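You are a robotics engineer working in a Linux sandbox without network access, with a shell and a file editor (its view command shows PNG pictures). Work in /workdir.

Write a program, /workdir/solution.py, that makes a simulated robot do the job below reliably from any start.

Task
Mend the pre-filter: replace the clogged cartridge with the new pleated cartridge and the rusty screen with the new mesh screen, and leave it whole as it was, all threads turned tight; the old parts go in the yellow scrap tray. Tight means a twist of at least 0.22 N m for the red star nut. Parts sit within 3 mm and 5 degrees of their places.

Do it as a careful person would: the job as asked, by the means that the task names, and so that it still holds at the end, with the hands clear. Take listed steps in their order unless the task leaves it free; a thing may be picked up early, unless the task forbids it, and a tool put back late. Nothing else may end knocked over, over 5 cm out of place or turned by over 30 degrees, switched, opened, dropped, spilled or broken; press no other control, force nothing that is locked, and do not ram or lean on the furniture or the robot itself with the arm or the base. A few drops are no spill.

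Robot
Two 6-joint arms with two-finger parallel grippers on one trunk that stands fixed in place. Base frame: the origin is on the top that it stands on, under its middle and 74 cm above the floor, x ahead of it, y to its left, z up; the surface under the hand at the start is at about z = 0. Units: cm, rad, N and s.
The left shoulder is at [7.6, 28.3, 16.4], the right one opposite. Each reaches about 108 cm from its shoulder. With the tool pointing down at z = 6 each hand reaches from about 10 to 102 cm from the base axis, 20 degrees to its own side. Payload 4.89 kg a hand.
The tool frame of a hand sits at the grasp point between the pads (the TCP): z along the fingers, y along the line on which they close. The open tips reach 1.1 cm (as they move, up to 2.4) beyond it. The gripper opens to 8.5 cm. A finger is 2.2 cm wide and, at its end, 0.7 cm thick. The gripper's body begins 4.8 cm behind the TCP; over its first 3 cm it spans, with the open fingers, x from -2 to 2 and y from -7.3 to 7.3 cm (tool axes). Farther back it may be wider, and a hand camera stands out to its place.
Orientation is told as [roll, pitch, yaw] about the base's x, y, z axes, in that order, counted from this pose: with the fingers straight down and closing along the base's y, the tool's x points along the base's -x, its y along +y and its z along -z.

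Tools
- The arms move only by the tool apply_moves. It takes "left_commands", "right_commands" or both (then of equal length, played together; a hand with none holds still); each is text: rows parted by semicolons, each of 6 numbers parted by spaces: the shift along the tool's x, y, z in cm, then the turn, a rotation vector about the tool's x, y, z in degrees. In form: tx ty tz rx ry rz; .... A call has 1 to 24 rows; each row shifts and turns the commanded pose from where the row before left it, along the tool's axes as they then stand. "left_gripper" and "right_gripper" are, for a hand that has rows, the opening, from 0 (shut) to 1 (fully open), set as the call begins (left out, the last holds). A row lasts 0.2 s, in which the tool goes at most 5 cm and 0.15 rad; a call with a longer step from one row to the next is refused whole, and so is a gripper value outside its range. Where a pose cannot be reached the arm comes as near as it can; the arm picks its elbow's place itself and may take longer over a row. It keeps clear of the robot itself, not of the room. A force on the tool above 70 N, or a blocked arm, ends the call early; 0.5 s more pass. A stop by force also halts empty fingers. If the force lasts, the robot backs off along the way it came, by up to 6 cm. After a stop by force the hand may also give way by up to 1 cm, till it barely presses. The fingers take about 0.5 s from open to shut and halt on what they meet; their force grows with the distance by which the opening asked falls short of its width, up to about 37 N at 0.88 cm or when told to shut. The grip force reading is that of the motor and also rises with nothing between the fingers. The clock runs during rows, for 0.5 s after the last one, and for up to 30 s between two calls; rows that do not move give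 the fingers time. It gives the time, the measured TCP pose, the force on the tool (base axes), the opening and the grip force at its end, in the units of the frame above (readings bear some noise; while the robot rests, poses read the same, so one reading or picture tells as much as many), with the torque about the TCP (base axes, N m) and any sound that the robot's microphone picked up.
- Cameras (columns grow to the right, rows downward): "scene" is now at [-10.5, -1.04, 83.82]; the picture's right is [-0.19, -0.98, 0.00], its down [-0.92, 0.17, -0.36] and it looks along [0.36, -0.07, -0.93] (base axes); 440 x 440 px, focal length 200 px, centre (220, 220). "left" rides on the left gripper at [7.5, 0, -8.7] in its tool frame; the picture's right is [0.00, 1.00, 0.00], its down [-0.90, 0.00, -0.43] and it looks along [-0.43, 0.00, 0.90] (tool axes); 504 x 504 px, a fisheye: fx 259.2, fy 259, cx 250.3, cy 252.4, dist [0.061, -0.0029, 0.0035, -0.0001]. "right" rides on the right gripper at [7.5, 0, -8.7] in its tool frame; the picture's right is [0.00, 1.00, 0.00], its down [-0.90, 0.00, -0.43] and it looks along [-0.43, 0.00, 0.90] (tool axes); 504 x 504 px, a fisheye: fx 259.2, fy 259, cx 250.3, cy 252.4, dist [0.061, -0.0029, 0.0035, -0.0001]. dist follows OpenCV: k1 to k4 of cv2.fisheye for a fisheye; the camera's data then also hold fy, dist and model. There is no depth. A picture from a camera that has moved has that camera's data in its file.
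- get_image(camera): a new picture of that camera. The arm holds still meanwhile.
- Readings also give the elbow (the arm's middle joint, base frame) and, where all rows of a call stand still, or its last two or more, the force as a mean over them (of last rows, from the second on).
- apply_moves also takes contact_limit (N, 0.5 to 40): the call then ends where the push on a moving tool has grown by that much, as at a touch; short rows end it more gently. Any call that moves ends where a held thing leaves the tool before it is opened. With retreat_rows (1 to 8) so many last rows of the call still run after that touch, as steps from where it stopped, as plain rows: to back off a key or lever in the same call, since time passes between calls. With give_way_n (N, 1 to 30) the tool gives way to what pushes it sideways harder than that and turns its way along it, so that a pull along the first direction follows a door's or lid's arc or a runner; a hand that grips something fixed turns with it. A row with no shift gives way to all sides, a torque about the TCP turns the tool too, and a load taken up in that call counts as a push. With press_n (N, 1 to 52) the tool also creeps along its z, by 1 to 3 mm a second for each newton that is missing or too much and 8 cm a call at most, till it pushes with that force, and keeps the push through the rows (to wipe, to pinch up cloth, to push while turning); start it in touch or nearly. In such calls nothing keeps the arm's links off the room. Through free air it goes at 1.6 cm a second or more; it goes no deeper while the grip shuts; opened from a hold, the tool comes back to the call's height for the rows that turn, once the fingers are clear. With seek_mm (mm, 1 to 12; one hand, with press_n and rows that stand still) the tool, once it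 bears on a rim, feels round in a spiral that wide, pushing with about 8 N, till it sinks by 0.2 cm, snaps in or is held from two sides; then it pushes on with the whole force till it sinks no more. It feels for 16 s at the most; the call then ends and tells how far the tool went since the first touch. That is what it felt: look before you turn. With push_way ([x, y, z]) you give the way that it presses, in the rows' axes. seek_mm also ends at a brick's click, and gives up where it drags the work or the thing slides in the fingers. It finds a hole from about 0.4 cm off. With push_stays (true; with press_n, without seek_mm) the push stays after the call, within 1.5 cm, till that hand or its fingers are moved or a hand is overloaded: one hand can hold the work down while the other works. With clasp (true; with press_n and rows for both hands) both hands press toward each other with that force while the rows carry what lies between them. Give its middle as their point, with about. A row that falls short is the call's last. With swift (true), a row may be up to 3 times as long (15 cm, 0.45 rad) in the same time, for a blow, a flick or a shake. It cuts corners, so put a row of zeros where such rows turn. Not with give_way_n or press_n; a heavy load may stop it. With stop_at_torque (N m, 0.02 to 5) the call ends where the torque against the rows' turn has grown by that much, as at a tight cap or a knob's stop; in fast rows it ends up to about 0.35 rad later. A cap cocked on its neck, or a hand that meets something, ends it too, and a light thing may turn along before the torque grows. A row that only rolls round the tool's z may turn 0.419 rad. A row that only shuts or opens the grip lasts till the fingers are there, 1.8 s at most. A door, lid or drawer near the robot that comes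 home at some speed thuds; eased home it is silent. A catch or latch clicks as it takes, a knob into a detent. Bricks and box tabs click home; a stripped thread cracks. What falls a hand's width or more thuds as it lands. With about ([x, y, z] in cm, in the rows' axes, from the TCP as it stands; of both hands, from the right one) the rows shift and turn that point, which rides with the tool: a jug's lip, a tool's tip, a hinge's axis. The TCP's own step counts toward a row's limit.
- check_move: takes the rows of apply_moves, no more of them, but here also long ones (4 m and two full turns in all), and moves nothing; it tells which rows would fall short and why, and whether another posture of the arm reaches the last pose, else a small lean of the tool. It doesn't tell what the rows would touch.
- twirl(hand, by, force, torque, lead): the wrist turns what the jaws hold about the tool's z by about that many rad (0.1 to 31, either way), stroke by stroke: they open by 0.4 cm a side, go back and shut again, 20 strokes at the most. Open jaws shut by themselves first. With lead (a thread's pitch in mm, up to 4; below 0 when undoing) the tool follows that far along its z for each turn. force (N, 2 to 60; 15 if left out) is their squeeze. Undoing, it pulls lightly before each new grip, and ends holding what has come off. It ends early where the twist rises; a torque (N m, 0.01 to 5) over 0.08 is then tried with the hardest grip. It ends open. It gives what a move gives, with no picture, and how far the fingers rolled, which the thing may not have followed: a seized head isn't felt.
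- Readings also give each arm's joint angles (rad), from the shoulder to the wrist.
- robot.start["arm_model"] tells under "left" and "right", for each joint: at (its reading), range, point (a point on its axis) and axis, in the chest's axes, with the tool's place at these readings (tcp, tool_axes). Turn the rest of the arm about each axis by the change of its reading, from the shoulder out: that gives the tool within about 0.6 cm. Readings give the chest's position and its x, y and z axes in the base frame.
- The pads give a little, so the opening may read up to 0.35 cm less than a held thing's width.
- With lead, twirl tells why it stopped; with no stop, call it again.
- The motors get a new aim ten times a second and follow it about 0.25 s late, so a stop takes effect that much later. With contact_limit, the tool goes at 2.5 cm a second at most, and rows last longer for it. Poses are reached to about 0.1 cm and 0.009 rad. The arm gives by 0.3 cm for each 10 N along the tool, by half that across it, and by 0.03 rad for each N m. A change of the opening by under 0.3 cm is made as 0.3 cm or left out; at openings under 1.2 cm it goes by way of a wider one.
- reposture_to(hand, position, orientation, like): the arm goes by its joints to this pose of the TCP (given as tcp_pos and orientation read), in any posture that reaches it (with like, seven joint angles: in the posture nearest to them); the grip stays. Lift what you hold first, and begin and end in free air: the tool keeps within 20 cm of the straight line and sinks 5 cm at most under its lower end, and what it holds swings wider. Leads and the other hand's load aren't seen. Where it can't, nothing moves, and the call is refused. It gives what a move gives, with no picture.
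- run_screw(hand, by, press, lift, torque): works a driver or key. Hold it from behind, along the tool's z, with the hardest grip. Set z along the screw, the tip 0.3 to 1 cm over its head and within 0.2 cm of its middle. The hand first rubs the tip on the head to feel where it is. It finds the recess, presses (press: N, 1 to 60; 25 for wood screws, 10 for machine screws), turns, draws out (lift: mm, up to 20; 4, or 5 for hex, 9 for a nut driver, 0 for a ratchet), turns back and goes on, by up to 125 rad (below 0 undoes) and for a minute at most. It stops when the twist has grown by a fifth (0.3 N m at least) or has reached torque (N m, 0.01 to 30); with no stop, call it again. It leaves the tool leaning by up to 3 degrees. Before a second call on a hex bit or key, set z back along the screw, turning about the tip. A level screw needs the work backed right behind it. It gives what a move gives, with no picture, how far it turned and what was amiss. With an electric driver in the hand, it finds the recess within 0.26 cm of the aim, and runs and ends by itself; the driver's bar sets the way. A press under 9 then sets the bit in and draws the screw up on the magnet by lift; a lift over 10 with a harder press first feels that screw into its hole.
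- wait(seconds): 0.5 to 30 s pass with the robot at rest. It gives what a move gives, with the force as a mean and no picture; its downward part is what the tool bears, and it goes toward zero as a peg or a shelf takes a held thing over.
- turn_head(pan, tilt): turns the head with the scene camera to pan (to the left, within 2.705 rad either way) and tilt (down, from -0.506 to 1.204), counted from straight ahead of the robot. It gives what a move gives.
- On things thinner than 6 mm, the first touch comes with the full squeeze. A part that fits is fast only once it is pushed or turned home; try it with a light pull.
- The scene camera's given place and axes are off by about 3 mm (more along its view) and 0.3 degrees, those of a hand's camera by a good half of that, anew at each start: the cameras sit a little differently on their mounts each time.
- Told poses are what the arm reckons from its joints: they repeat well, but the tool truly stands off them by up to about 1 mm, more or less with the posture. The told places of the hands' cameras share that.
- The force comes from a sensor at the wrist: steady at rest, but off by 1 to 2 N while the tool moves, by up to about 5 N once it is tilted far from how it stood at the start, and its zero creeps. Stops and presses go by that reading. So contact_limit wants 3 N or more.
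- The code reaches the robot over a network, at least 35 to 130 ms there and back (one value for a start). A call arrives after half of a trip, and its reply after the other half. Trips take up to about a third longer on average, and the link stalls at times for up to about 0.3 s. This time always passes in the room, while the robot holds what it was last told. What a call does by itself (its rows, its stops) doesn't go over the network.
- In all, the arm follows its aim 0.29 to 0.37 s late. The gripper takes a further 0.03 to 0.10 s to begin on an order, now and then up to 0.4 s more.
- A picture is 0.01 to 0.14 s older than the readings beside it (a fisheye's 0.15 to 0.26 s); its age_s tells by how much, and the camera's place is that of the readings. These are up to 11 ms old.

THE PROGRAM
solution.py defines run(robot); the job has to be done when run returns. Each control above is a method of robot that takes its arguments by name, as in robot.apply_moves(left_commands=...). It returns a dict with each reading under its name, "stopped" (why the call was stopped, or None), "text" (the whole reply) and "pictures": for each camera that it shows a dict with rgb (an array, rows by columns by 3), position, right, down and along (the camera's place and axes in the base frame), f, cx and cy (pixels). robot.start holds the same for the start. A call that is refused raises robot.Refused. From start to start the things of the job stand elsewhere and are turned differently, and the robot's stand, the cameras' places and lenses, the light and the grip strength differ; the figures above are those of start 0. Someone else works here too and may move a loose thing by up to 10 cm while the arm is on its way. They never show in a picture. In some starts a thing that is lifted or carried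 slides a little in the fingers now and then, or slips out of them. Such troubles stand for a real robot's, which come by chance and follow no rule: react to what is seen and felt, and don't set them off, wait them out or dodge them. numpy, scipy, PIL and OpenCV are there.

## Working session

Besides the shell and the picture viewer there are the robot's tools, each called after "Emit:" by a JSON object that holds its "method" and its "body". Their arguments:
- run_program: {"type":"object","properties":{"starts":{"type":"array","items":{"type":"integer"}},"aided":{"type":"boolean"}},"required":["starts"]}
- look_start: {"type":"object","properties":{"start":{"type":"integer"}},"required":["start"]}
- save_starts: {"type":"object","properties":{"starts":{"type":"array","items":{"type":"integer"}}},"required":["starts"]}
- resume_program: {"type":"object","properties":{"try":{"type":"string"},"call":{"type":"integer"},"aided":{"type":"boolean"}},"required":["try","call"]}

Start 0 reads:
time_s: 0.0
left_tcp_pos: [57.56, 34.61, 39.8]
left_orientation: [0.0, 0.0, 0.002]
left_contact_force: [0.1, 0.2, 0.0]
left_torque: [-0.04, 0.01, 0.0]
left_width: 8.51
left_finger_force: 0.1
left_joint angles: [-0.119, 0.035, 0.0, 1.405, 1.44, 1.571, -0.117]
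left_elbow: [7.5, 41.51, 58.89]
right_tcp_pos: [37.59, -9.63, 43.73]
right_orientation: [0.0, 0.0, 0.0]
right_contact_force: [0.0, 0.0, -0.1]
right_torque: [0.01, 0.0, 0.0]
right_width: 8.51
right_finger_force: 0.1
right_joint angles: [0.496, -0.115, 0.0, 1.445, 1.33, 1.571, 0.496]
right_elbow: [1.4, -43.7, 58.61]
chest position: [0.01, 0.0, 16.39]
chest axes: [[1.0, 0.0, 0.0], [0.0, 1.0, 0.0], [0.0, 0.0, 1.0]]
head pan, tilt: [-0.187, 1.201]
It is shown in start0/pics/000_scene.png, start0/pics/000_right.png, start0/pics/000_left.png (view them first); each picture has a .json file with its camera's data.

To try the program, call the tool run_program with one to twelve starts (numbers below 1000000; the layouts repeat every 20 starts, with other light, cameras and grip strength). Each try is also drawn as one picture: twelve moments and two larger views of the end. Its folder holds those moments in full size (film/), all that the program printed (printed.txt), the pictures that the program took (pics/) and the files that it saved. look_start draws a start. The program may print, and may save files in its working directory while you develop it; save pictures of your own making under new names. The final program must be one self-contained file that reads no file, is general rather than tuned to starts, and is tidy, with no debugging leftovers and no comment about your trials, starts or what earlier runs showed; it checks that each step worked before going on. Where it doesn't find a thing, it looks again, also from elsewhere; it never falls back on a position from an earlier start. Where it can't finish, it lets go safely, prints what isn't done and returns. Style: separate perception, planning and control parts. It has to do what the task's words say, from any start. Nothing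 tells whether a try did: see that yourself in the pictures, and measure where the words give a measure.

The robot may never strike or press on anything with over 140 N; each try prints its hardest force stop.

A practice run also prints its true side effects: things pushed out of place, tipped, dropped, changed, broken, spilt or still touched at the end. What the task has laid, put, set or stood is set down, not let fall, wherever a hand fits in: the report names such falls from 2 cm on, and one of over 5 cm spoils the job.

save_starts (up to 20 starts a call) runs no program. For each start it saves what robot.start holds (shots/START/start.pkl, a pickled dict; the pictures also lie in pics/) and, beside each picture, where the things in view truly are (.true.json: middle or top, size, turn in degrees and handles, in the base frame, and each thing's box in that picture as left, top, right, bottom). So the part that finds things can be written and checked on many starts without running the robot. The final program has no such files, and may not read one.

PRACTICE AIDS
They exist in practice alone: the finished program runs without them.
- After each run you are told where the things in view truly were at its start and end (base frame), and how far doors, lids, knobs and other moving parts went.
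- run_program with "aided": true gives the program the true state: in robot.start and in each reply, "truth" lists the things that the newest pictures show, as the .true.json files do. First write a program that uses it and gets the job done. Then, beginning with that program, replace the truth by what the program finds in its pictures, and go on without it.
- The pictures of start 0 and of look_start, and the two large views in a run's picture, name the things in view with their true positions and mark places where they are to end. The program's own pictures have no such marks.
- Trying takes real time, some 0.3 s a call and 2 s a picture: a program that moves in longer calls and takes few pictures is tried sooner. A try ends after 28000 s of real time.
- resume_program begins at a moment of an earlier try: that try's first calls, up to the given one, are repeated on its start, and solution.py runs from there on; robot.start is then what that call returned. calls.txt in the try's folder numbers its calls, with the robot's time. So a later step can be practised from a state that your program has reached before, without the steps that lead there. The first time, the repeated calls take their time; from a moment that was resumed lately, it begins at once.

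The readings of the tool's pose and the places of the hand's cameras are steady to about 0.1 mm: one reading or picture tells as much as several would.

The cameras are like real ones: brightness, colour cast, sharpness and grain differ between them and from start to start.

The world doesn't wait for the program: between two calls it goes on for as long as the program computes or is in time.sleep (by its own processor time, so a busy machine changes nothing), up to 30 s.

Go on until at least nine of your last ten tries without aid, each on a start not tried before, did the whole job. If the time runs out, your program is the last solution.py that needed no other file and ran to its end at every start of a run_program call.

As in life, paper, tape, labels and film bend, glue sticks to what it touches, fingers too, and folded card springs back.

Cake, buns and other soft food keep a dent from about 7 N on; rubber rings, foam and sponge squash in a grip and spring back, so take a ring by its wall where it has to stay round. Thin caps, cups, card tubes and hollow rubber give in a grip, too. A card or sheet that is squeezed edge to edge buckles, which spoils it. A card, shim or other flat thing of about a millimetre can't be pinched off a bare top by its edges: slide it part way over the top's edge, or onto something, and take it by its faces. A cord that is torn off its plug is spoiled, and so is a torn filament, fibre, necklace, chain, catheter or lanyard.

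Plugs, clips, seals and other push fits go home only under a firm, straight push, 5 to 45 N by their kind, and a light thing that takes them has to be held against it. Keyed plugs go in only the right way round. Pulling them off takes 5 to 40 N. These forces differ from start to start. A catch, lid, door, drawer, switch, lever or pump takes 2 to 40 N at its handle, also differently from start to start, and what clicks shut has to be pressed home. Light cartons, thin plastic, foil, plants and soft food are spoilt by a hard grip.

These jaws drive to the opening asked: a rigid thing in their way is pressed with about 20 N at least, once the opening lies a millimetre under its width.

```bash
cd /workdir; ls -laR . | head -50; cat start0/pics/*.json; nproc; free -g; python3 -V
```

```text
.:
total 16
drwxr-xr-x  4 agent agent 4096 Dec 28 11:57 .
drwxr-xr-x 22 root  root  4096 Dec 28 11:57 ..
drwxr-xr-x  2 agent agent 4096 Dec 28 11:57 pics
drwxr-xr-x  3 agent agent 4096 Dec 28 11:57 start0

./pics:
total 8
drwxr-xr-x 2 agent agent 4096 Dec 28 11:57 .
drwxr-xr-x 4 agent agent 4096 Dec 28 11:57 ..

./start0:
total 12
drwxr-xr-x 3 agent agent 4096 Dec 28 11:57 .
drwxr-xr-x 4 agent agent 4096 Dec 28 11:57 ..
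drwxr-xr-x 2 agent agent 4096 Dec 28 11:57 pics

./start0/pics:
total 932
drwxr-xr-x 2 agent agent   4096 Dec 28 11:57 .
drwxr-xr-x 3 agent agent   4096 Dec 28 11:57 ..
-rw-r--r-- 1 agent agent    267 Jan  1  1970 000_left.json
-rw-r--r-- 1 agent agent 359749 Jan  1  1970 000_left.png
-rw-r--r-- 1 agent agent    262 Jan  1  1970 000_right.json
-rw-r--r-- 1 agent agent 314959 Jan  1  1970 000_right.png
-rw-r--r-- 1 agent agent    194 Jan  1  1970 000_scene.json
-rw-r--r-- 1 agent agent 255398 Jan  1  1970 000_scene.png
{"position": [50.04, 34.62, 48.51], "right": [-0.0009, 1.0, -0.0004], "down": [0.9026, 0.0009, 0.4305], "along": [0.4305, -0.0, -0.9026], "f": 259.2, "cx": 250.3, "cy": 252.4, "fy": 259.0, "dist": [0.061, -0.0029, 0.0035, -0.0001], "model": "fisheye", "age_s": 0.224}{"position": [30.08, -9.59, 52.64], "right": [0.0, 1.0, -0.0002], "down": [0.9028, 0.0001, 0.43], "along": [0.43, -0.0003, -0.9028], "f": 259.2, "cx": 250.3, "cy": 252.4, "fy": 259.0, "dist": [0.061, -0.0029, 0.0035, -0.0001], "model": "fisheye", "age_s": 0.198}{"position": [-10.5, -1.04, 83.82], "right": [-0.1861, -0.9825, 0.0], "down": [-0.9158, 0.1734, -0.3624], "along": [0.356, -0.0674, -0.932], "f": 200.2, "cx": 220.0, "cy": 220.0, "age_s": 0.031}2
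               total        used        free      shared  buff/cache   available
Mem:               3           0           3           0           0           3
Swap:              0           0           0
Python 3.13.15
```

View /workdir/start0/pics/000_scene.png

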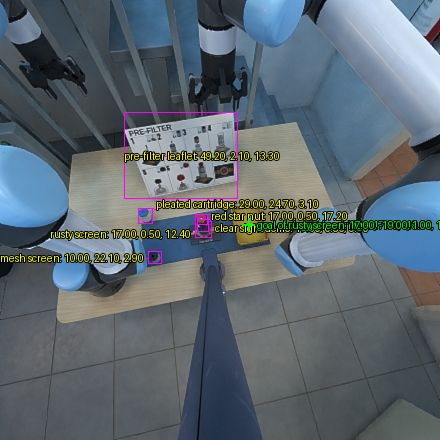

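View /workdir/start0/pics/000_right.png

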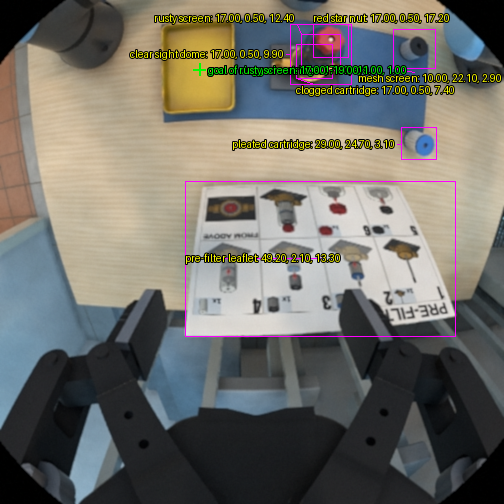

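View /workdir/start0/pics/000_left.png

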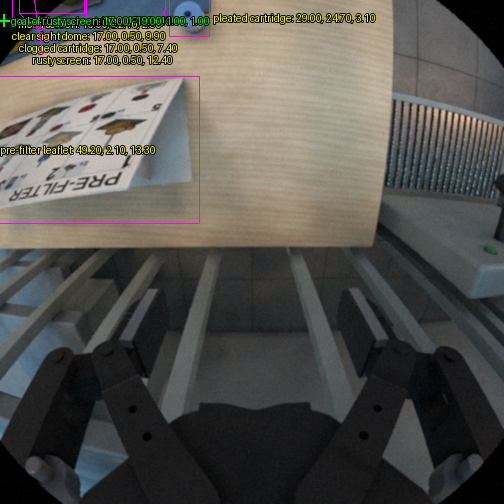

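Emit:
{"method": "save_starts", "body": {"starts": [0,1,2,3,4,5,6,7,8,9,10,11,12,13,14,15,16,17,18,19]}}

```text
shots/0: start.pkl, pics/000_scene.true.json, pics/000_right.true.json, pics/000_left.true.json
shots/1: start.pkl, pics/000_scene.true.json, pics/000_right.true.json, pics/000_left.true.json
shots/2: start.pkl, pics/000_scene.true.json, pics/000_right.true.json, pics/000_left.true.json
shots/3: start.pkl, pics/000_scene.true.json, pics/000_right.true.json, pics/000_left.true.json
shots/4: start.pkl, pics/000_scene.true.json, pics/000_right.true.json, pics/000_left.true.json
shots/5: start.pkl, pics/000_scene.true.json, pics/000_right.true.json, pics/000_left.true.json
shots/6: start.pkl, pics/000_scene.true.json, pics/000_right.true.json, pics/000_left.true.json
shots/7: start.pkl, pics/000_scene.true.json, pics/000_right.true.json, pics/000_left.true.json
shots/8: start.pkl, pics/000_scene.true.json, pics/000_right.true.json, pics/000_left.true.json
shots/9: start.pkl, pics/000_scene.true.json, pics/000_right.true.json, pics/000_left.true.json
shots/10: start.pkl, pics/000_scene.true.json, pics/000_right.true.json, pics/000_left.true.json
shots/11: start.pkl, pics/000_scene.true.json, pics/000_right.true.json, pics/000_left.true.json
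shots/12: start.pkl, pics/000_scene.true.json, pics/000_right.true.json, pics/000_left.true.json
shots/13: start.pkl, pics/000_scene.true.json, pics/000_right.true.json, pics/000_left.true.json
shots/14: start.pkl, pics/000_scene.true.json, pics/000_right.true.json, pics/000_left.true.json
shots/15: start.pkl, pics/000_scene.true.json, pics/000_right.true.json, pics/000_left.true.json
shots/16: start.pkl, pics/000_scene.true.json, pics/000_right.true.json, pics/000_left.true.json
shots/17: start.pkl, pics/000_scene.true.json, pics/000_right.true.json, pics/000_left.true.json
shots/18: start.pkl, pics/000_scene.true.json, pics/000_right.true.json, pics/000_left.true.json
shots/19: start.pkl, pics/000_scene.true.json, pics/000_right.true.json, pics/000_left.true.json
```

```bash
cd /workdir; ls shots/0 shots/0/pics; cat shots/0/pics/000_scene.true.json; echo; python3 -c "
import pickle
s=pickle.load(open('shots/0/start.pkl','rb'))
for k,v in s.items():
    if k=='pictures':
        for c,p in v.items():
            print(c,{kk:(vv if kk!='rgb' else vv.shape) for kk,vv in p.items()})
    else: print(k,repr(v))
"; pip list 2>/dev/null
```

```text
shots/0:
pics
start.pkl

shots/0/pics:
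000_left.json
000_left.png
000_left.true.json
000_right.json
000_right.png
000_right.true.json
000_scene.json
000_scene.png
000_scene.true.json
{"time_s": 0.0, "things": [{"name": "pleated cartridge", "centre": [29.0, 24.7, 3.1], "size": [4.4, 4.4, 5.5], "yaw": -138.0, "tilt": 10, "foot_top_z": [-0.2, 6.3], "box": [138, 208, 152, 223]}, {"name": "mesh screen", "centre": [10.0, 22.1, 2.9], "size": [4.0, 4.0, 4.5], "yaw": 160.0, "tilt": 0, "foot_top_z": [0.6, 5.1], "box": [148, 251, 161, 263]}, {"name": "clear sight dome", "centre": [17.0, 0.5, 9.9], "size": [5.6, 5.6, 10.7], "yaw": -90.0, "tilt": 0, "foot_top_z": [4.6, 15.3], "box": [195, 215, 211, 237]}, {"name": "red star nut", "centre": [17.0, 0.5, 17.2], "size": [3.6, 3.6, 1.8], "yaw": -90.0, "tilt": 0, "foot_top_z": [16.3, 18.1], "box": [197, 214, 207, 224]}, {"name": "clogged cartridge", "centre": [17.0, 0.5, 7.4], "size": [4.4, 4.4, 5.5], "yaw": -90.0, "tilt": 0, "foot_top_z": [4.6, 10.1]}, {"name": "rusty screen", "centre": [17.0, 0.5, 12.4], "size": [4.0, 4.0, 4.5], "yaw": -90.0, "tilt": 0, "foot_top_z": [10.1, 14.6], "box": [197, 219, 208, 231]}, {"name": "scrap tray", "top": [17.0, -19.0, 1.0], "size": [12.4, 16.4], "yaw": -90.0}, {"name": "pre-filter leaflet", "centre": [49.2, 2.1, 13.3], "size": [42.0, 19.3, 26.5], "yaw": -88.0, "tilt": 0, "foot_top_z": [0.0, 26.5], "box": [124, 112, 237, 198]}]}
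stopped None
text 'time_s: 0.0\nleft_tcp_pos: [57.56, 34.61, 39.8]\nleft_orientation: [0.0, 0.0, 0.002]\nleft_contact_force: [0.1, 0.2, 0.0]\nleft_torque: [-0.04, 0.01, 0.0]\nleft_width: 8.51\nleft_finger_force: 0.1\nleft_joint angles: [-0.119, 0.035, 0.0, 1.405, 1.44, 1.571, -0.117]\nleft_elbow: [7.5, 41.51, 58.89]\nright_tcp_pos: [37.59, -9.63, 43.73]\nright_orientation: [0.0, 0.0, 0.0]\nright_contact_force: [0.0, 0.0, -0.1]\nright_torque: [0.01, 0.0, 0.0]\nright_width: 8.51\nright_finger_force: 0.1\nright_joint angles: [0.496, -0.115, 0.0, 1.445, 1.33, 1.571, 0.496]\nright_elbow: [1.4, -43.7, 58.61]\nchest position: [0.01, 0.0, 16.39]\nchest axes: [[1.0, 0.0, 0.0], [0.0, 1.0, 0.0], [0.0, 0.0, 1.0]]\nhead pan, tilt: [-0.187, 1.201]'
time_s 0.0
left_tcp_pos [57.56, 34.61, 39.8]
left_orientation [0.0, 0.0, 0.002]
left_contact_force [0.1, 0.2, 0.0]
left_torque [-0.04, 0.01, 0.0]
left_width 8.51
left_finger_force 0.1
left_joint angles [-0.119, 0.035, 0.0, 1.405, 1.44, 1.571, -0.117]
left_elbow [7.5, 41.51, 58.89]
right_tcp_pos [37.59, -9.63, 43.73]
right_orientation [0.0, 0.0, 0.0]
right_contact_force [0.0, 0.0, -0.1]
right_torque [0.01, 0.0, 0.0]
right_width 8.51
right_finger_force 0.1
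right_joint angles [0.496, -0.115, 0.0, 1.445, 1.33, 1.571, 0.496]
right_elbow [1.4, -43.7, 58.61]
chest position [0.01, 0.0, 16.39]
chest axes [[1.0, 0.0, 0.0], [0.0, 1.0, 0.0], [0.0, 0.0, 1.0]]
head pan, tilt [-0.187, 1.201]
scene {'position': array([-10.5 ,  -1.04,  83.82]), 'right': array([-0.1861, -0.9825,  0.    ]), 'down': array([-0.9158,  0.1734, -0.3624]), 'along': array([ 0.356 , -0.0674, -0.932 ]), 'f': 200.2, 'cx': 220.0, 'cy': 220.0, 'age_s': 0.031, 'rgb': (440, 440, 3)}
right {'position': array([30.08, -9.59, 52.64]), 'right': array([ 0.e+00,  1.e+00, -2.e-04]), 'down': array([9.028e-01, 1.000e-04, 4.300e-01]), 'along': array([ 4.300e-01, -3.000e-04, -9.028e-01]), 'f': 259.2, 'cx': 250.3, 'cy': 252.4, 'fy': 259.0, 'dist': array([ 0.061 , -0.0029,  0.0035, -0.0001]), 'model': 'fisheye', 'age_s': 0.198, 'rgb': (504, 504, 3)}
left {'position': array([50.04, 34.62, 48.51]), 'right': array([-9.e-04,  1.e+00, -4.e-04]), 'down': array([9.026e-01, 9.000e-04, 4.305e-01]), 'along': array([ 0.4305, -0.    , -0.9026]), 'f': 259.2, 'cx': 250.3, 'cy': 252.4, 'fy': 259.0, 'dist': array([ 0.061 , -0.0029,  0.0035, -0.0001]), 'model': 'fisheye', 'age_s': 0.224, 'rgb': (504, 504, 3)}
arm_model {'left': {'at': [-0.11798, 0.03456, 0.00017, 1.40482, 1.43972, 1.5708, -0.11659], 'range': [[-2.96706, 2.96706], [-1.65806, 1.95477], [0.0, 0.0], [0.03491, 2.86234], [-1.15192, 4.76475], [-2.96706, 2.96706], [-3.05433, 3.05433]], 'point': [[6.0, 42.0, 0.0], [7.62, 28.3, 0.0], [7.62, 28.3, 0.0], [7.54, 41.48, 42.48], [46.14, 46.05, 47.61], [47.63, 33.44, 47.61], [57.56, 34.61, 37.62]], 'axis': [[0.0, 0.0, -1.0], [-0.1176, 0.9931, 0.0], [0.0, 0.0, 0.0], [-0.1176, 0.9931, 0.0], [0.1176, -0.9931, 0.0], [0.9931, 0.1176, 0.0004], [-0.0003, -0.0001, 1.0]], 'slides': [False, False, False, False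, False, False, False], 'tcp': [57.57, 34.62, 23.41], 'tool_axes': [[-1.0, -0.0013, -0.0003], [-0.0013, 1.0, 0.0001], [0.0003, 0.0001, -1.0]]}, 'right': {'at': [0.49655, -0.11467, 0.0, 1.44548, 1.33064, 1.57062, 0.49602], 'range': [[-2.96706, 2.96706], [-1.65806, 1.95477], [0.0, 0.0], [0.03491, 2.86234], [-1.15192, 4.76475], [-2.96706, 2.96706], [-3.05433, 3.05433]], 'point': [[6.0, -42.0, 0.0], [-0.57, -29.87, 0.0], [-0.57, -29.87, 0.0], [1.39, -43.7, 42.22], [34.87, -25.56, 51.54], [28.82, -14.4, 51.54], [37.61, -9.63, 41.54]], 'axis': [[0.0, 0.0, 1.0], [-0.4764, 0.8792, 0.0], [0.0, 0.0, 0.0], [-0.4764, 0.8792, 0.0], [0.4764, -0.8792, 0.0], [-0.8792, -0.4764, 0.0003], [-0.0003, 0.0, -1.0]], 'slides': [False, False, False, False, False, False, False], 'tcp': [37.6, -9.63, 27.33], 'tool_axes': [[-1.0, -0.0005, 0.0003], [-0.0005, 1.0, 0.0], [-0.0003, 0.0, -1.0]]}}
```

```bash
cd /workdir; python3 -c "
import pickle,json,glob
for i in range(20):
    s=pickle.load(open(f'shots/{i}/start.pkl','rb'))
    print('==',i,s['left_tcp_pos'],s['left_orientation'],s['right_tcp_pos'],s['right_orientation'],s['head pan, tilt'],s['chest position'], s['pictures']['scene']['position'])
    seen={}
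    for c in ['scene','left','right']:
        for t in json.load(open(f'shots/{i}/pics/000_{c}.true.json'))['things']:
            seen[t['name']]=t
    for n,t in seen.items():
        print('   ',n,t.get('centre',t.get('top')),t['size'],t['yaw'],t.get('tilt'),t.get('foot_top_z'))
"; python3 -c "import cv2,scipy,numpy;print(cv2.__version__,scipy.__version__,numpy.__version__)"
```

```text
== 0 [57.56, 34.61, 39.8] [0.0, 0.0, 0.002] [37.59, -9.63, 43.73] [0.0, 0.0, 0.0] [-0.187, 1.201] [0.01, 0.0, 16.39] [-10.5   -1.04  83.82]
    pleated cartridge [29.0, 24.7, 3.1] [4.4, 4.4, 5.5] -138.0 10 [-0.2, 6.3]
    mesh screen [10.0, 22.1, 2.9] [4.0, 4.0, 4.5] 160.0 0 [0.6, 5.1]
    clear sight dome [17.0, 0.5, 9.9] [5.6, 5.6, 10.7] -90.0 0 [4.6, 15.3]
    red star nut [17.0, 0.5, 17.2] [3.6, 3.6, 1.8] -90.0 0 [16.3, 18.1]
    clogged cartridge [17.0, 0.5, 7.4] [4.4, 4.4, 5.5] -90.0 0 [4.6, 10.1]
    rusty screen [17.0, 0.5, 12.4] [4.0, 4.0, 4.5] -90.0 0 [10.1, 14.6]
    scrap tray [17.0, -19.0, 1.0] [12.4, 16.4] -90.0 None None
    pre-filter leaflet [49.2, 2.1, 13.3] [42.0, 19.3, 26.5] -88.0 0 [0.0, 26.5]
== 1 [46.25, 59.15, 35.09] [0.0, 0.0, 0.0] [47.41, -2.39, 40.48] [0.0, 0.0, 0.0] [-0.005, 1.201] [-0.01, -0.0, 16.41] [-1.041e+01 -3.000e-02  8.381e+01]
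    pleated cartridge [10.1, 23.6, 3.4] [4.4, 4.4, 5.5] 62.0 0 [0.6, 6.1]
    mesh screen [22.3, 25.6, 2.9] [4.0, 4.0, 4.5] 178.0 0 [0.6, 5.1]
    clear sight dome [17.0, 5.5, 9.9] [5.6, 5.6, 10.7] -90.0 0 [4.6, 15.3]
    black sealing collar [17.0, 5.5, 15.8] [2.6, 2.6, 1.0] -90.0 0 [15.3, 16.3]
    red star nut [17.0, 5.5, 17.2] [3.6, 3.6, 1.8] -90.0 0 [16.3, 18.1]
    clogged cartridge [17.0, 5.5, 7.4] [4.4, 4.4, 5.5] -90.0 0 [4.6, 10.1]
    rusty screen [17.0, 5.5, 12.4] [4.0, 4.0, 4.5] -90.0 0 [10.1, 14.6]
    scrap tray [17.0, -14.0, 1.0] [12.4, 16.4] -90.0 None None
    pre-filter leaflet [49.0, 5.9, 13.3] [42.0, 19.3, 26.5] -95.0 0 [0.0, 26.5]
== 2 [47.82, 29.34, 41.41] [0.0, 0.0, 0.0] [46.74, -7.73, 44.08] [0.002, 0.002, 0.002] [-0.105, 1.201] [-0.01, 0.01, 16.4] [-10.44  -0.59  83.82]
    pleated cartridge [28.1, 22.7, 3.2] [4.4, 4.4, 5.5] 70.0 13 [-0.2, 6.5]
    mesh screen [10.4, 24.6, 2.9] [4.0, 4.0, 4.5] 147.0 0 [0.6, 5.1]
    clear sight dome [17.0, 0.5, 9.9] [5.6, 5.6, 10.7] -90.0 0 [4.6, 15.3]
    black sealing collar [17.0, 0.5, 15.8] [2.6, 2.6, 1.0] -90.0 0 [15.3, 16.3]
    red star nut [17.0, 0.5, 17.2] [3.6, 3.6, 1.8] -90.0 0 [16.3, 18.1]
    clogged cartridge [17.0, 0.5, 7.4] [4.4, 4.4, 5.5] -90.0 0 [4.6, 10.1]
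    rusty screen [17.0, 0.5, 12.4] [4.0, 4.0, 4.5] -90.0 0 [10.1, 14.6]
    scrap tray [17.0, -19.0, 1.0] [12.4, 16.4] -90.0 None None
    pre-filter leaflet [48.1, 5.3, 13.3] [42.0, 19.3, 26.5] -91.0 0 [0.0, 26.5]
== 3 [55.79, 34.24, 34.21] [0.0, 0.0, 0.0] [56.8, -17.31, 34.36] [0.002, 0.0, 0.0] [-0.002, 1.127] [0.01, 0.0, 16.41] [-9.890e+00 -1.000e-02  8.424e+01]
    pleated cartridge [12.1, 21.3, 3.4] [4.4, 4.4, 5.5] -164.0 0 [0.6, 6.1]
    mesh screen [10.2, 11.3, 2.9] [4.0, 4.0, 4.5] -126.0 0 [0.6, 5.1]
    clear sight dome [17.0, 0.5, 9.9] [5.6, 5.6, 10.7] -90.0 0 [4.6, 15.3]
    red star nut [17.0, 0.5, 17.2] [3.6, 3.6, 1.8] -90.0 0 [16.3, 18.1]
    clogged cartridge [17.0, 0.5, 7.4] [4.4, 4.4, 5.5] -90.0 0 [4.6, 10.1]
    rusty screen [17.0, 0.5, 12.4] [4.0, 4.0, 4.5] -90.0 0 [10.1, 14.6]
    scrap tray [17.0, -19.0, 1.0] [12.4, 16.4] -90.0 None None
    pre-filter leaflet [49.6, 10.3, 13.3] [42.0, 19.3, 26.5] -103.0 0 [0.0, 26.5]
== 4 [44.95, 33.62, 39.39] [0.0, 0.0, 0.002] [45.4, -14.0, 39.12] [0.0, -0.003, 0.0] [0.005, 1.206] [-0.01, -0.0, 16.41] [-1.045e+01  3.000e-02  8.378e+01]
    pleated cartridge [13.4, 17.5, 3.4] [4.4, 4.4, 5.5] -74.0 0 [0.6, 6.1]
    mesh screen [28.3, 23.1, 2.6] [4.0, 4.0, 4.5] 82.0 13 [-0.1, 5.3]
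    clear sight dome [17.0, 0.5, 9.9] [5.6, 5.6, 10.7] -90.0 0 [4.6, 15.3]
    black sealing collar [17.0, 0.5, 15.8] [2.6, 2.6, 1.0] -90.0 0 [15.3, 16.3]
    red star nut [17.0, 0.5, 17.2] [3.6, 3.6, 1.8] -90.0 0 [16.3, 18.1]
    clogged cartridge [17.0, 0.5, 7.4] [4.4, 4.4, 5.5] -90.0 0 [4.6, 10.1]
    rusty screen [17.0, 0.5, 12.4] [4.0, 4.0, 4.5] -90.0 0 [10.1, 14.6]
    scrap tray [17.0, -19.0, 1.0] [12.4, 16.4] -90.0 None None
    pre-filter leaflet [48.8, 7.5, 13.3] [42.0, 19.3, 26.5] -83.0 0 [0.0, 26.5]
== 5 [45.76, 12.62, 42.53] [0.0, 0.0, 0.0] [57.6, -35.64, 34.91] [0.0, 0.0, 0.0] [-0.26, 1.201] [0.01, -0.01, 16.41] [-10.6   -1.45  83.82]
    pleated cartridge [9.2, 6.3, 3.4] [4.4, 4.4, 5.5] -179.0 0 [0.6, 6.1]
    mesh screen [12.9, 15.2, 2.9] [4.0, 4.0, 4.5] 91.0 0 [0.6, 5.1]
    clear sight dome [17.0, -4.5, 9.9] [5.6, 5.6, 10.7] -90.0 0 [4.6, 15.3]
    black sealing collar [17.0, -4.5, 15.8] [2.6, 2.6, 1.0] -90.0 0 [15.3, 16.3]
    red star nut [17.0, -4.5, 17.2] [3.6, 3.6, 1.8] -90.0 0 [16.3, 18.1]
    clogged cartridge [17.0, -4.5, 7.4] [4.4, 4.4, 5.5] -90.0 0 [4.6, 10.1]
    rusty screen [17.0, -4.5, 12.4] [4.0, 4.0, 4.5] -90.0 0 [10.1, 14.6]
    scrap tray [17.0, -24.0, 1.0] [12.4, 16.4] -90.0 None None
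    pre-filter leaflet [45.4, 0.7, 13.3] [42.0, 19.3, 26.5] -91.0 0 [0.0, 26.5]
== 6 [49.75, 33.17, 33.41] [0.0, 0.0, 0.0] [46.37, -10.1, 39.4] [0.0, 0.0, 0.0] [0.204, 1.201] [-0.01, 0.01, 16.38] [-10.52   1.13  83.82]
    pleated cartridge [9.9, 19.4, 3.4] [4.4, 4.4, 5.5] -105.0 0 [0.6, 6.1]
    mesh screen [28.0, 21.6, 2.7] [4.0, 4.0, 4.5] 124.0 15 [-0.2, 5.6]
    clear sight dome [17.0, 0.5, 9.9] [5.6, 5.6, 10.7] -90.0 0 [4.6, 15.3]
    black sealing collar [17.0, 0.5, 15.8] [2.6, 2.6, 1.0] -90.0 0 [15.3, 16.3]
    red star nut [17.0, 0.5, 17.2] [3.6, 3.6, 1.8] -90.0 0 [16.3, 18.1]
    clogged cartridge [17.0, 0.5, 7.4] [4.4, 4.4, 5.5] -90.0 0 [4.6, 10.1]
    rusty screen [17.0, 0.5, 12.4] [4.0, 4.0, 4.5] -90.0 0 [10.1, 14.6]
    scrap tray [17.0, -19.0, 1.0] [12.4, 16.4] -90.0 None None
    pre-filter leaflet [49.2, 6.8, 13.3] [42.0, 19.3, 26.5] -97.0 0 [0.0, 26.5]
== 7 [43.04, 36.06, 41.68] [0.004, 0.0, -0.002] [38.74, 2.12, 35.57] [0.0, 0.0, 0.0] [0.035, 1.117] [0.01, -0.02, 16.38] [-9.81  0.22 84.31]
    pleated cartridge [28.3, 22.7, 3.1] [4.4, 4.4, 5.5] -97.0 12 [-0.1, 6.3]
    mesh screen [16.5, 24.3, 2.9] [4.0, 4.0, 4.5] -86.0 0 [0.6, 5.1]
    clear sight dome [17.0, 5.5, 9.9] [5.6, 5.6, 10.7] -90.0 0 [4.6, 15.3]
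    black sealing collar [17.0, 5.5, 15.8] [2.6, 2.6, 1.0] -90.0 0 [15.3, 16.3]
    red star nut [17.0, 5.5, 17.2] [3.6, 3.6, 1.8] -90.0 0 [16.3, 18.1]
    clogged cartridge [17.0, 5.5, 7.4] [4.4, 4.4, 5.5] -90.0 0 [4.6, 10.1]
    rusty screen [17.0, 5.5, 12.4] [4.0, 4.0, 4.5] -90.0 0 [10.1, 14.6]
    scrap tray [17.0, -14.0, 1.0] [12.4, 16.4] -90.0 None None
    pre-filter leaflet [48.7, 7.8, 13.3] [42.0, 19.3, 26.5] -95.0 0 [0.0, 26.5]
    brass pre-filter head [17.0, 5.5, 9.2] [13.0, 9.0, 17.1] -90.0 0 [0.6, 17.7]
    blue service board [17.0, 5.5, 0.3] [54.0, 20.0, 0.6] -90.0 0 [0.0, 0.6]
    yellow scrap tray [17.0, -14.0, 2.1] [13.0, 17.0, 3.0] -90.0 0 [0.6, 3.6]
== 8 [49.03, 27.33, 36.26] [0.0, 0.002, 0.0] [37.56, -9.94, 43.41] [0.0, 0.0, 0.0] [-0.054, 1.201] [0.01, 0.02, 16.41] [-10.42  -0.31  83.82]
    pleated cartridge [15.6, 17.7, 3.4] [4.4, 4.4, 5.5] 38.0 0 [0.6, 6.1]
    mesh screen [28.0, 20.2, 2.7] [4.0, 4.0, 4.5] -44.0 15 [-0.3, 5.6]
    clear sight dome [17.0, 0.5, 9.9] [5.6, 5.6, 10.7] -90.0 0 [4.6, 15.3]
    black sealing collar [17.0, 0.5, 15.8] [2.6, 2.6, 1.0] -90.0 0 [15.3, 16.3]
    red star nut [17.0, 0.5, 17.2] [3.6, 3.6, 1.8] -90.0 0 [16.3, 18.1]
    clogged cartridge [17.0, 0.5, 7.4] [4.4, 4.4, 5.5] -90.0 0 [4.6, 10.1]
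    rusty screen [17.0, 0.5, 12.4] [4.0, 4.0, 4.5] -90.0 0 [10.1, 14.6]
    scrap tray [17.0, -19.0, 1.0] [12.4, 16.4] -90.0 None None
    pre-filter leaflet [49.7, 3.3, 13.3] [42.0, 19.3, 26.5] -99.0 0 [0.0, 26.5]
== 9 [50.36, 24.76, 36.92] [-0.004, -0.002, 0.004] [54.95, -11.33, 34.73] [0.0, 0.0, -0.002] [0.002, 1.25] [0.0, 0.0, 16.4] [-1.078e+01  1.000e-02  8.355e+01]
    pleated cartridge [9.8, 10.8, 3.4] [4.4, 4.4, 5.5] 172.0 0 [0.6, 6.1]
    mesh screen [16.6, 22.5, 2.9] [4.0, 4.0, 4.5] 18.0 0 [0.6, 5.1]
    clear sight dome [17.0, 0.5, 9.9] [5.6, 5.6, 10.7] -90.0 0 [4.6, 15.3]
    black sealing collar [17.0, 0.5, 15.8] [2.6, 2.6, 1.0] -90.0 0 [15.3, 16.3]
    red star nut [17.0, 0.5, 17.2] [3.6, 3.6, 1.8] -90.0 0 [16.3, 18.1]
    clogged cartridge [17.0, 0.5, 7.4] [4.4, 4.4, 5.5] -90.0 0 [4.6, 10.1]
    rusty screen [17.0, 0.5, 12.4] [4.0, 4.0, 4.5] -90.0 0 [10.1, 14.6]
    scrap tray [17.0, -19.0, 1.0] [12.4, 16.4] -90.0 None None
    pre-filter leaflet [48.6, 7.7, 13.3] [42.0, 19.3, 26.5] -88.0 0 [0.0, 26.5]
== 10 [50.2, 25.05, 42.4] [0.0, 0.0, 0.0] [52.91, -18.65, 33.42] [0.0, 0.0, 0.0] [-0.106, 1.114] [0.02, -0.0, 16.39] [-9.81 -0.66 84.33]
    pleated cartridge [8.6, 14.0, 3.4] [4.4, 4.4, 5.5] -68.0 0 [0.6, 6.1]
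    mesh screen [21.6, 17.5, 2.9] [4.0, 4.0, 4.5] 90.0 0 [0.6, 5.1]
    clear sight dome [17.0, 0.5, 9.9] [5.6, 5.6, 10.7] -90.0 0 [4.6, 15.3]
    black sealing collar [17.0, 0.5, 15.8] [2.6, 2.6, 1.0] -90.0 0 [15.3, 16.3]
    red star nut [17.0, 0.5, 17.2] [3.6, 3.6, 1.8] -90.0 0 [16.3, 18.1]
    clogged cartridge [17.0, 0.5, 7.4] [4.4, 4.4, 5.5] -90.0 0 [4.6, 10.1]
    rusty screen [17.0, 0.5, 12.4] [4.0, 4.0, 4.5] -90.0 0 [10.1, 14.6]
    scrap tray [17.0, -19.0, 1.0] [12.4, 16.4] -90.0 None None
    pre-filter leaflet [49.5, 6.1, 13.3] [42.0, 19.3, 26.5] -86.0 0 [0.0, 26.5]
== 11 [51.36, 47.34, 39.82] [0.0, 0.0, -0.002] [47.28, -4.37, 43.04] [0.001, 0.0, 0.0] [0.012, 1.107] [-0.01, -0.01, 16.41] [-9.730e+00  8.000e-02  8.438e+01]
    pleated cartridge [25.6, 22.7, 3.4] [4.4, 4.4, 5.5] 95.0 0 [0.6, 6.1]
    mesh screen [11.9, 23.9, 2.9] [4.0, 4.0, 4.5] -3.0 0 [0.6, 5.1]
    clear sight dome [17.0, 5.5, 9.9] [5.6, 5.6, 10.7] -90.0 0 [4.6, 15.3]
    black sealing collar [17.0, 5.5, 15.8] [2.6, 2.6, 1.0] -90.0 0 [15.3, 16.3]
    red star nut [17.0, 5.5, 17.2] [3.6, 3.6, 1.8] -90.0 0 [16.3, 18.1]
    clogged cartridge [17.0, 5.5, 7.4] [4.4, 4.4, 5.5] -90.0 0 [4.6, 10.1]
    rusty screen [17.0, 5.5, 12.4] [4.0, 4.0, 4.5] -90.0 0 [10.1, 14.6]
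    scrap tray [17.0, -14.0, 1.0] [12.4, 16.4] -90.0 None None
    pre-filter leaflet [47.5, 10.3, 13.3] [42.0, 19.3, 26.5] -89.0 0 [0.0, 26.5]
== 12 [49.54, 32.99, 33.3] [0.0, 0.0, 0.0] [46.35, -10.26, 38.23] [0.0, 0.0, 0.0] [0.136, 1.206] [-0.0, 0.01, 16.4] [-10.51   0.76  83.78]
    pleated cartridge [13.0, 19.4, 3.4] [4.4, 4.4, 5.5] 170.0 0 [0.6, 6.1]
    mesh screen [22.6, 24.9, 2.9] [4.0, 4.0, 4.5] 8.0 0 [0.6, 5.1]
    clear sight dome [17.0, 0.5, 9.9] [5.6, 5.6, 10.7] -90.0 0 [4.6, 15.3]
    black sealing collar [17.0, 0.5, 15.8] [2.6, 2.6, 1.0] -90.0 0 [15.3, 16.3]
    red star nut [17.0, 0.5, 17.2] [3.6, 3.6, 1.8] -90.0 0 [16.3, 18.1]
    clogged cartridge [17.0, 0.5, 7.4] [4.4, 4.4, 5.5] -90.0 0 [4.6, 10.1]
    rusty screen [17.0, 0.5, 12.4] [4.0, 4.0, 4.5] -90.0 0 [10.1, 14.6]
    scrap tray [17.0, -19.0, 1.0] [12.4, 16.4] -90.0 None None
    pre-filter leaflet [46.4, 9.8, 13.3] [42.0, 19.3, 26.5] -88.0 0 [0.0, 26.5]
== 13 [48.52, 28.23, 35.46] [0.0, 0.0, 0.0] [37.98, -8.07, 43.74] [0.0, 0.0, 0.0] [0.124, 1.196] [-0.0, 0.0, 16.4] [-10.42   0.69  83.84]
    pleated cartridge [26.4, 24.8, 3.4] [4.4, 4.4, 5.5] 149.0 0 [0.6, 6.1]
    mesh screen [11.6, 16.7, 2.9] [4.0, 4.0, 4.5] 83.0 0 [0.6, 5.1]
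    clear sight dome [17.0, 0.5, 9.9] [5.6, 5.6, 10.7] -90.0 0 [4.6, 15.3]
    black sealing collar [17.0, 0.5, 15.8] [2.6, 2.6, 1.0] -90.0 0 [15.3, 16.3]
    red star nut [17.0, 0.5, 17.2] [3.6, 3.6, 1.8] -90.0 0 [16.3, 18.1]
    clogged cartridge [17.0, 0.5, 7.4] [4.4, 4.4, 5.5] -90.0 0 [4.6, 10.1]
    rusty screen [17.0, 0.5, 12.4] [4.0, 4.0, 4.5] -90.0 0 [10.1, 14.6]
    scrap tray [17.0, -19.0, 1.0] [12.4, 16.4] -90.0 None None
    pre-filter leaflet [49.9, 10.2, 13.3] [42.0, 19.3, 26.5] -73.0 0 [0.0, 26.5]
== 14 [47.62, 29.72, 43.24] [0.0, -0.002, 0.0] [47.11, -5.7, 40.69] [0.0, 0.0, 0.0] [-0.084, 1.201] [-0.01, 0.0, 16.4] [-10.43  -0.47  83.82]
    pleated cartridge [27.8, 22.1, 3.2] [4.4, 4.4, 5.5] 158.0 17 [-0.2, 6.7]
    mesh screen [13.9, 21.4, 2.9] [4.0, 4.0, 4.5] -175.0 0 [0.6, 5.1]
    clear sight dome [17.0, 0.5, 9.9] [5.6, 5.6, 10.7] -90.0 0 [4.6, 15.3]
    black sealing collar [17.0, 0.5, 15.8] [2.6, 2.6, 1.0] -90.0 0 [15.3, 16.3]
    red star nut [17.0, 0.5, 17.2] [3.6, 3.6, 1.8] -90.0 0 [16.3, 18.1]
    clogged cartridge [17.0, 0.5, 7.4] [4.4, 4.4, 5.5] -90.0 0 [4.6, 10.1]
    rusty screen [17.0, 0.5, 12.4] [4.0, 4.0, 4.5] -90.0 0 [10.1, 14.6]
    scrap tray [17.0, -19.0, 1.0] [12.4, 16.4] -90.0 None None
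    pre-filter leaflet [48.6, 2.3, 13.3] [42.0, 19.3, 26.5] -89.0 0 [0.0, 26.5]
== 15 [59.39, 29.6, 35.3] [0.0, 0.0, 0.0] [37.26, -10.9, 44.35] [0.0, 0.0, 0.0] [-0.063, 1.162] [-0.01, 0.01, 16.39] [-10.15  -0.37  84.03]
    pleated cartridge [9.9, 14.2, 3.4] [4.4, 4.4, 5.5] -150.0 0 [0.6, 6.1]
    mesh screen [28.9, 20.5, 2.6] [4.0, 4.0, 4.5] 92.0 10 [0.0, 5.1]
    clear sight dome [17.0, 0.5, 9.9] [5.6, 5.6, 10.7] -90.0 0 [4.6, 15.3]
    red star nut [17.0, 0.5, 17.2] [3.6, 3.6, 1.8] -90.0 0 [16.3, 18.1]
    clogged cartridge [17.0, 0.5, 7.4] [4.4, 4.4, 5.5] -90.0 0 [4.6, 10.1]
    rusty screen [17.0, 0.5, 12.4] [4.0, 4.0, 4.5] -90.0 0 [10.1, 14.6]
    scrap tray [17.0, -19.0, 1.0] [12.4, 16.4] -90.0 None None
    pre-filter leaflet [49.2, 7.2, 13.3] [42.0, 19.3, 26.5] -97.0 0 [0.0, 26.5]
== 16 [46.25, 11.05, 42.58] [0.0, -0.002, 0.0] [46.81, -30.96, 43.23] [0.0, 0.0, 0.0] [-0.099, 1.189] [-0.01, 0.0, 16.4] [-10.35  -0.56  83.89]
    pleated cartridge [8.8, 10.4, 3.4] [4.4, 4.4, 5.5] -110.0 0 [0.6, 6.1]
    mesh screen [26.7, 16.4, 2.9] [4.0, 4.0, 4.5] -14.0 0 [0.6, 5.1]
    clear sight dome [17.0, -4.5, 9.9] [5.6, 5.6, 10.7] -90.0 0 [4.6, 15.3]
    black sealing collar [17.0, -4.5, 15.8] [2.6, 2.6, 1.0] -90.0 0 [15.3, 16.3]
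    red star nut [17.0, -4.5, 17.2] [3.6, 3.6, 1.8] -90.0 0 [16.3, 18.1]
    clogged cartridge [17.0, -4.5, 7.4] [4.4, 4.4, 5.5] -90.0 0 [4.6, 10.1]
    rusty screen [17.0, -4.5, 12.4] [4.0, 4.0, 4.5] -90.0 0 [10.1, 14.6]
    scrap tray [17.0, -24.0, 1.0] [12.4, 16.4] -90.0 None None
    pre-filter leaflet [48.6, -4.3, 13.3] [42.0, 19.3, 26.5] -87.0 0 [0.0, 26.5]
== 17 [47.27, 30.25, 42.99] [0.0, -0.002, -0.002] [44.89, -15.54, 42.47] [0.0, -0.002, 0.0] [-0.03, 1.101] [-0.01, -0.01, 16.39] [-9.7  -0.19 84.4 ]
    pleated cartridge [27.8, 18.3, 3.2] [4.4, 4.4, 5.5] 42.0 17 [-0.3, 6.8]
    mesh screen [15.1, 21.4, 2.9] [4.0, 4.0, 4.5] -64.0 0 [0.6, 5.1]
    clear sight dome [17.0, 0.5, 9.9] [5.6, 5.6, 10.7] -90.0 0 [4.6, 15.3]
    black sealing collar [17.0, 0.5, 15.8] [2.6, 2.6, 1.0] -90.0 0 [15.3, 16.3]
    red star nut [17.0, 0.5, 17.2] [3.6, 3.6, 1.8] -90.0 0 [16.3, 18.1]
    clogged cartridge [17.0, 0.5, 7.4] [4.4, 4.4, 5.5] -90.0 0 [4.6, 10.1]
    rusty screen [17.0, 0.5, 12.4] [4.0, 4.0, 4.5] -90.0 0 [10.1, 14.6]
    scrap tray [17.0, -19.0, 1.0] [12.4, 16.4] -90.0 None None
    pre-filter leaflet [49.4, 4.8, 13.3] [42.0, 19.3, 26.5] -86.0 0 [0.0, 26.5]
== 18 [59.65, 39.87, 35.74] [-0.002, 0.002, 0.002] [45.94, -11.73, 42.22] [0.0, -0.002, 0.002] [-0.192, 1.201] [-0.01, -0.02, 16.41] [-10.51  -1.07  83.82]
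    pleated cartridge [14.2, 22.0, 3.4] [4.4, 4.4, 5.5] 154.0 0 [0.6, 6.1]
    mesh screen [28.7, 24.0, 2.6] [4.0, 4.0, 4.5] -172.0 11 [-0.1, 5.2]
    clear sight dome [17.0, 0.5, 9.9] [5.6, 5.6, 10.7] -90.0 0 [4.6, 15.3]
    black sealing collar [17.0, 0.5, 15.8] [2.6, 2.6, 1.0] -90.0 0 [15.3, 16.3]
    red star nut [17.0, 0.5, 17.2] [3.6, 3.6, 1.8] -90.0 0 [16.3, 18.1]
    clogged cartridge [17.0, 0.5, 7.4] [4.4, 4.4, 5.5] -90.0 0 [4.6, 10.1]
    rusty screen [17.0, 0.5, 12.4] [4.0, 4.0, 4.5] -90.0 0 [10.1, 14.6]
    scrap tray [17.0, -19.0, 1.0] [12.4, 16.4] -90.0 None None
    pre-filter leaflet [50.2, 8.5, 13.3] [42.0, 19.3, 26.5] -86.0 0 [0.0, 26.5]
== 19 [51.23, 30.39, 43.36] [0.0, 0.0, 0.0] [45.88, -12.3, 40.32] [0.0, -0.002, 0.0] [-0.047, 1.145] [0.01, 0.0, 16.39] [-10.02  -0.28  84.14]
    pleated cartridge [20.0, 14.5, 3.4] [4.4, 4.4, 5.5] -90.0 0 [0.6, 6.1]
    mesh screen [12.2, 24.6, 2.9] [4.0, 4.0, 4.5] 13.0 0 [0.6, 5.1]
    clear sight dome [17.0, 0.5, 9.9] [5.6, 5.6, 10.7] -90.0 0 [4.6, 15.3]
    black sealing collar [17.0, 0.5, 15.8] [2.6, 2.6, 1.0] -90.0 0 [15.3, 16.3]
    red star nut [17.0, 0.5, 17.2] [3.6, 3.6, 1.8] -90.0 0 [16.3, 18.1]
    clogged cartridge [17.0, 0.5, 7.4] [4.4, 4.4, 5.5] -90.0 0 [4.6, 10.1]
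    rusty screen [17.0, 0.5, 12.4] [4.0, 4.0, 4.5] -90.0 0 [10.1, 14.6]
    scrap tray [17.0, -19.0, 1.0] [12.4, 16.4] -90.0 None None
    pre-filter leaflet [47.7, 4.6, 13.3] [42.0, 19.3, 26.5] -92.0 0 [0.0, 26.5]
4.12.0 1.16.1 2.3.5
```

```bash
cd /workdir; mkdir -p v; python3 -c "
from PIL import Image
W=Image.new('RGB',(5*400,4*400))
for i in range(20):
    im=Image.open(f'shots/{i}/pics/000_scene.png').crop((110,100,330,320)).resize((400,400),Image.LANCZOS)
    W.paste(im,((i%5)*400,(i//5)*400))
W.save('v/scenes.png')
"
```

```text
(no output)
```

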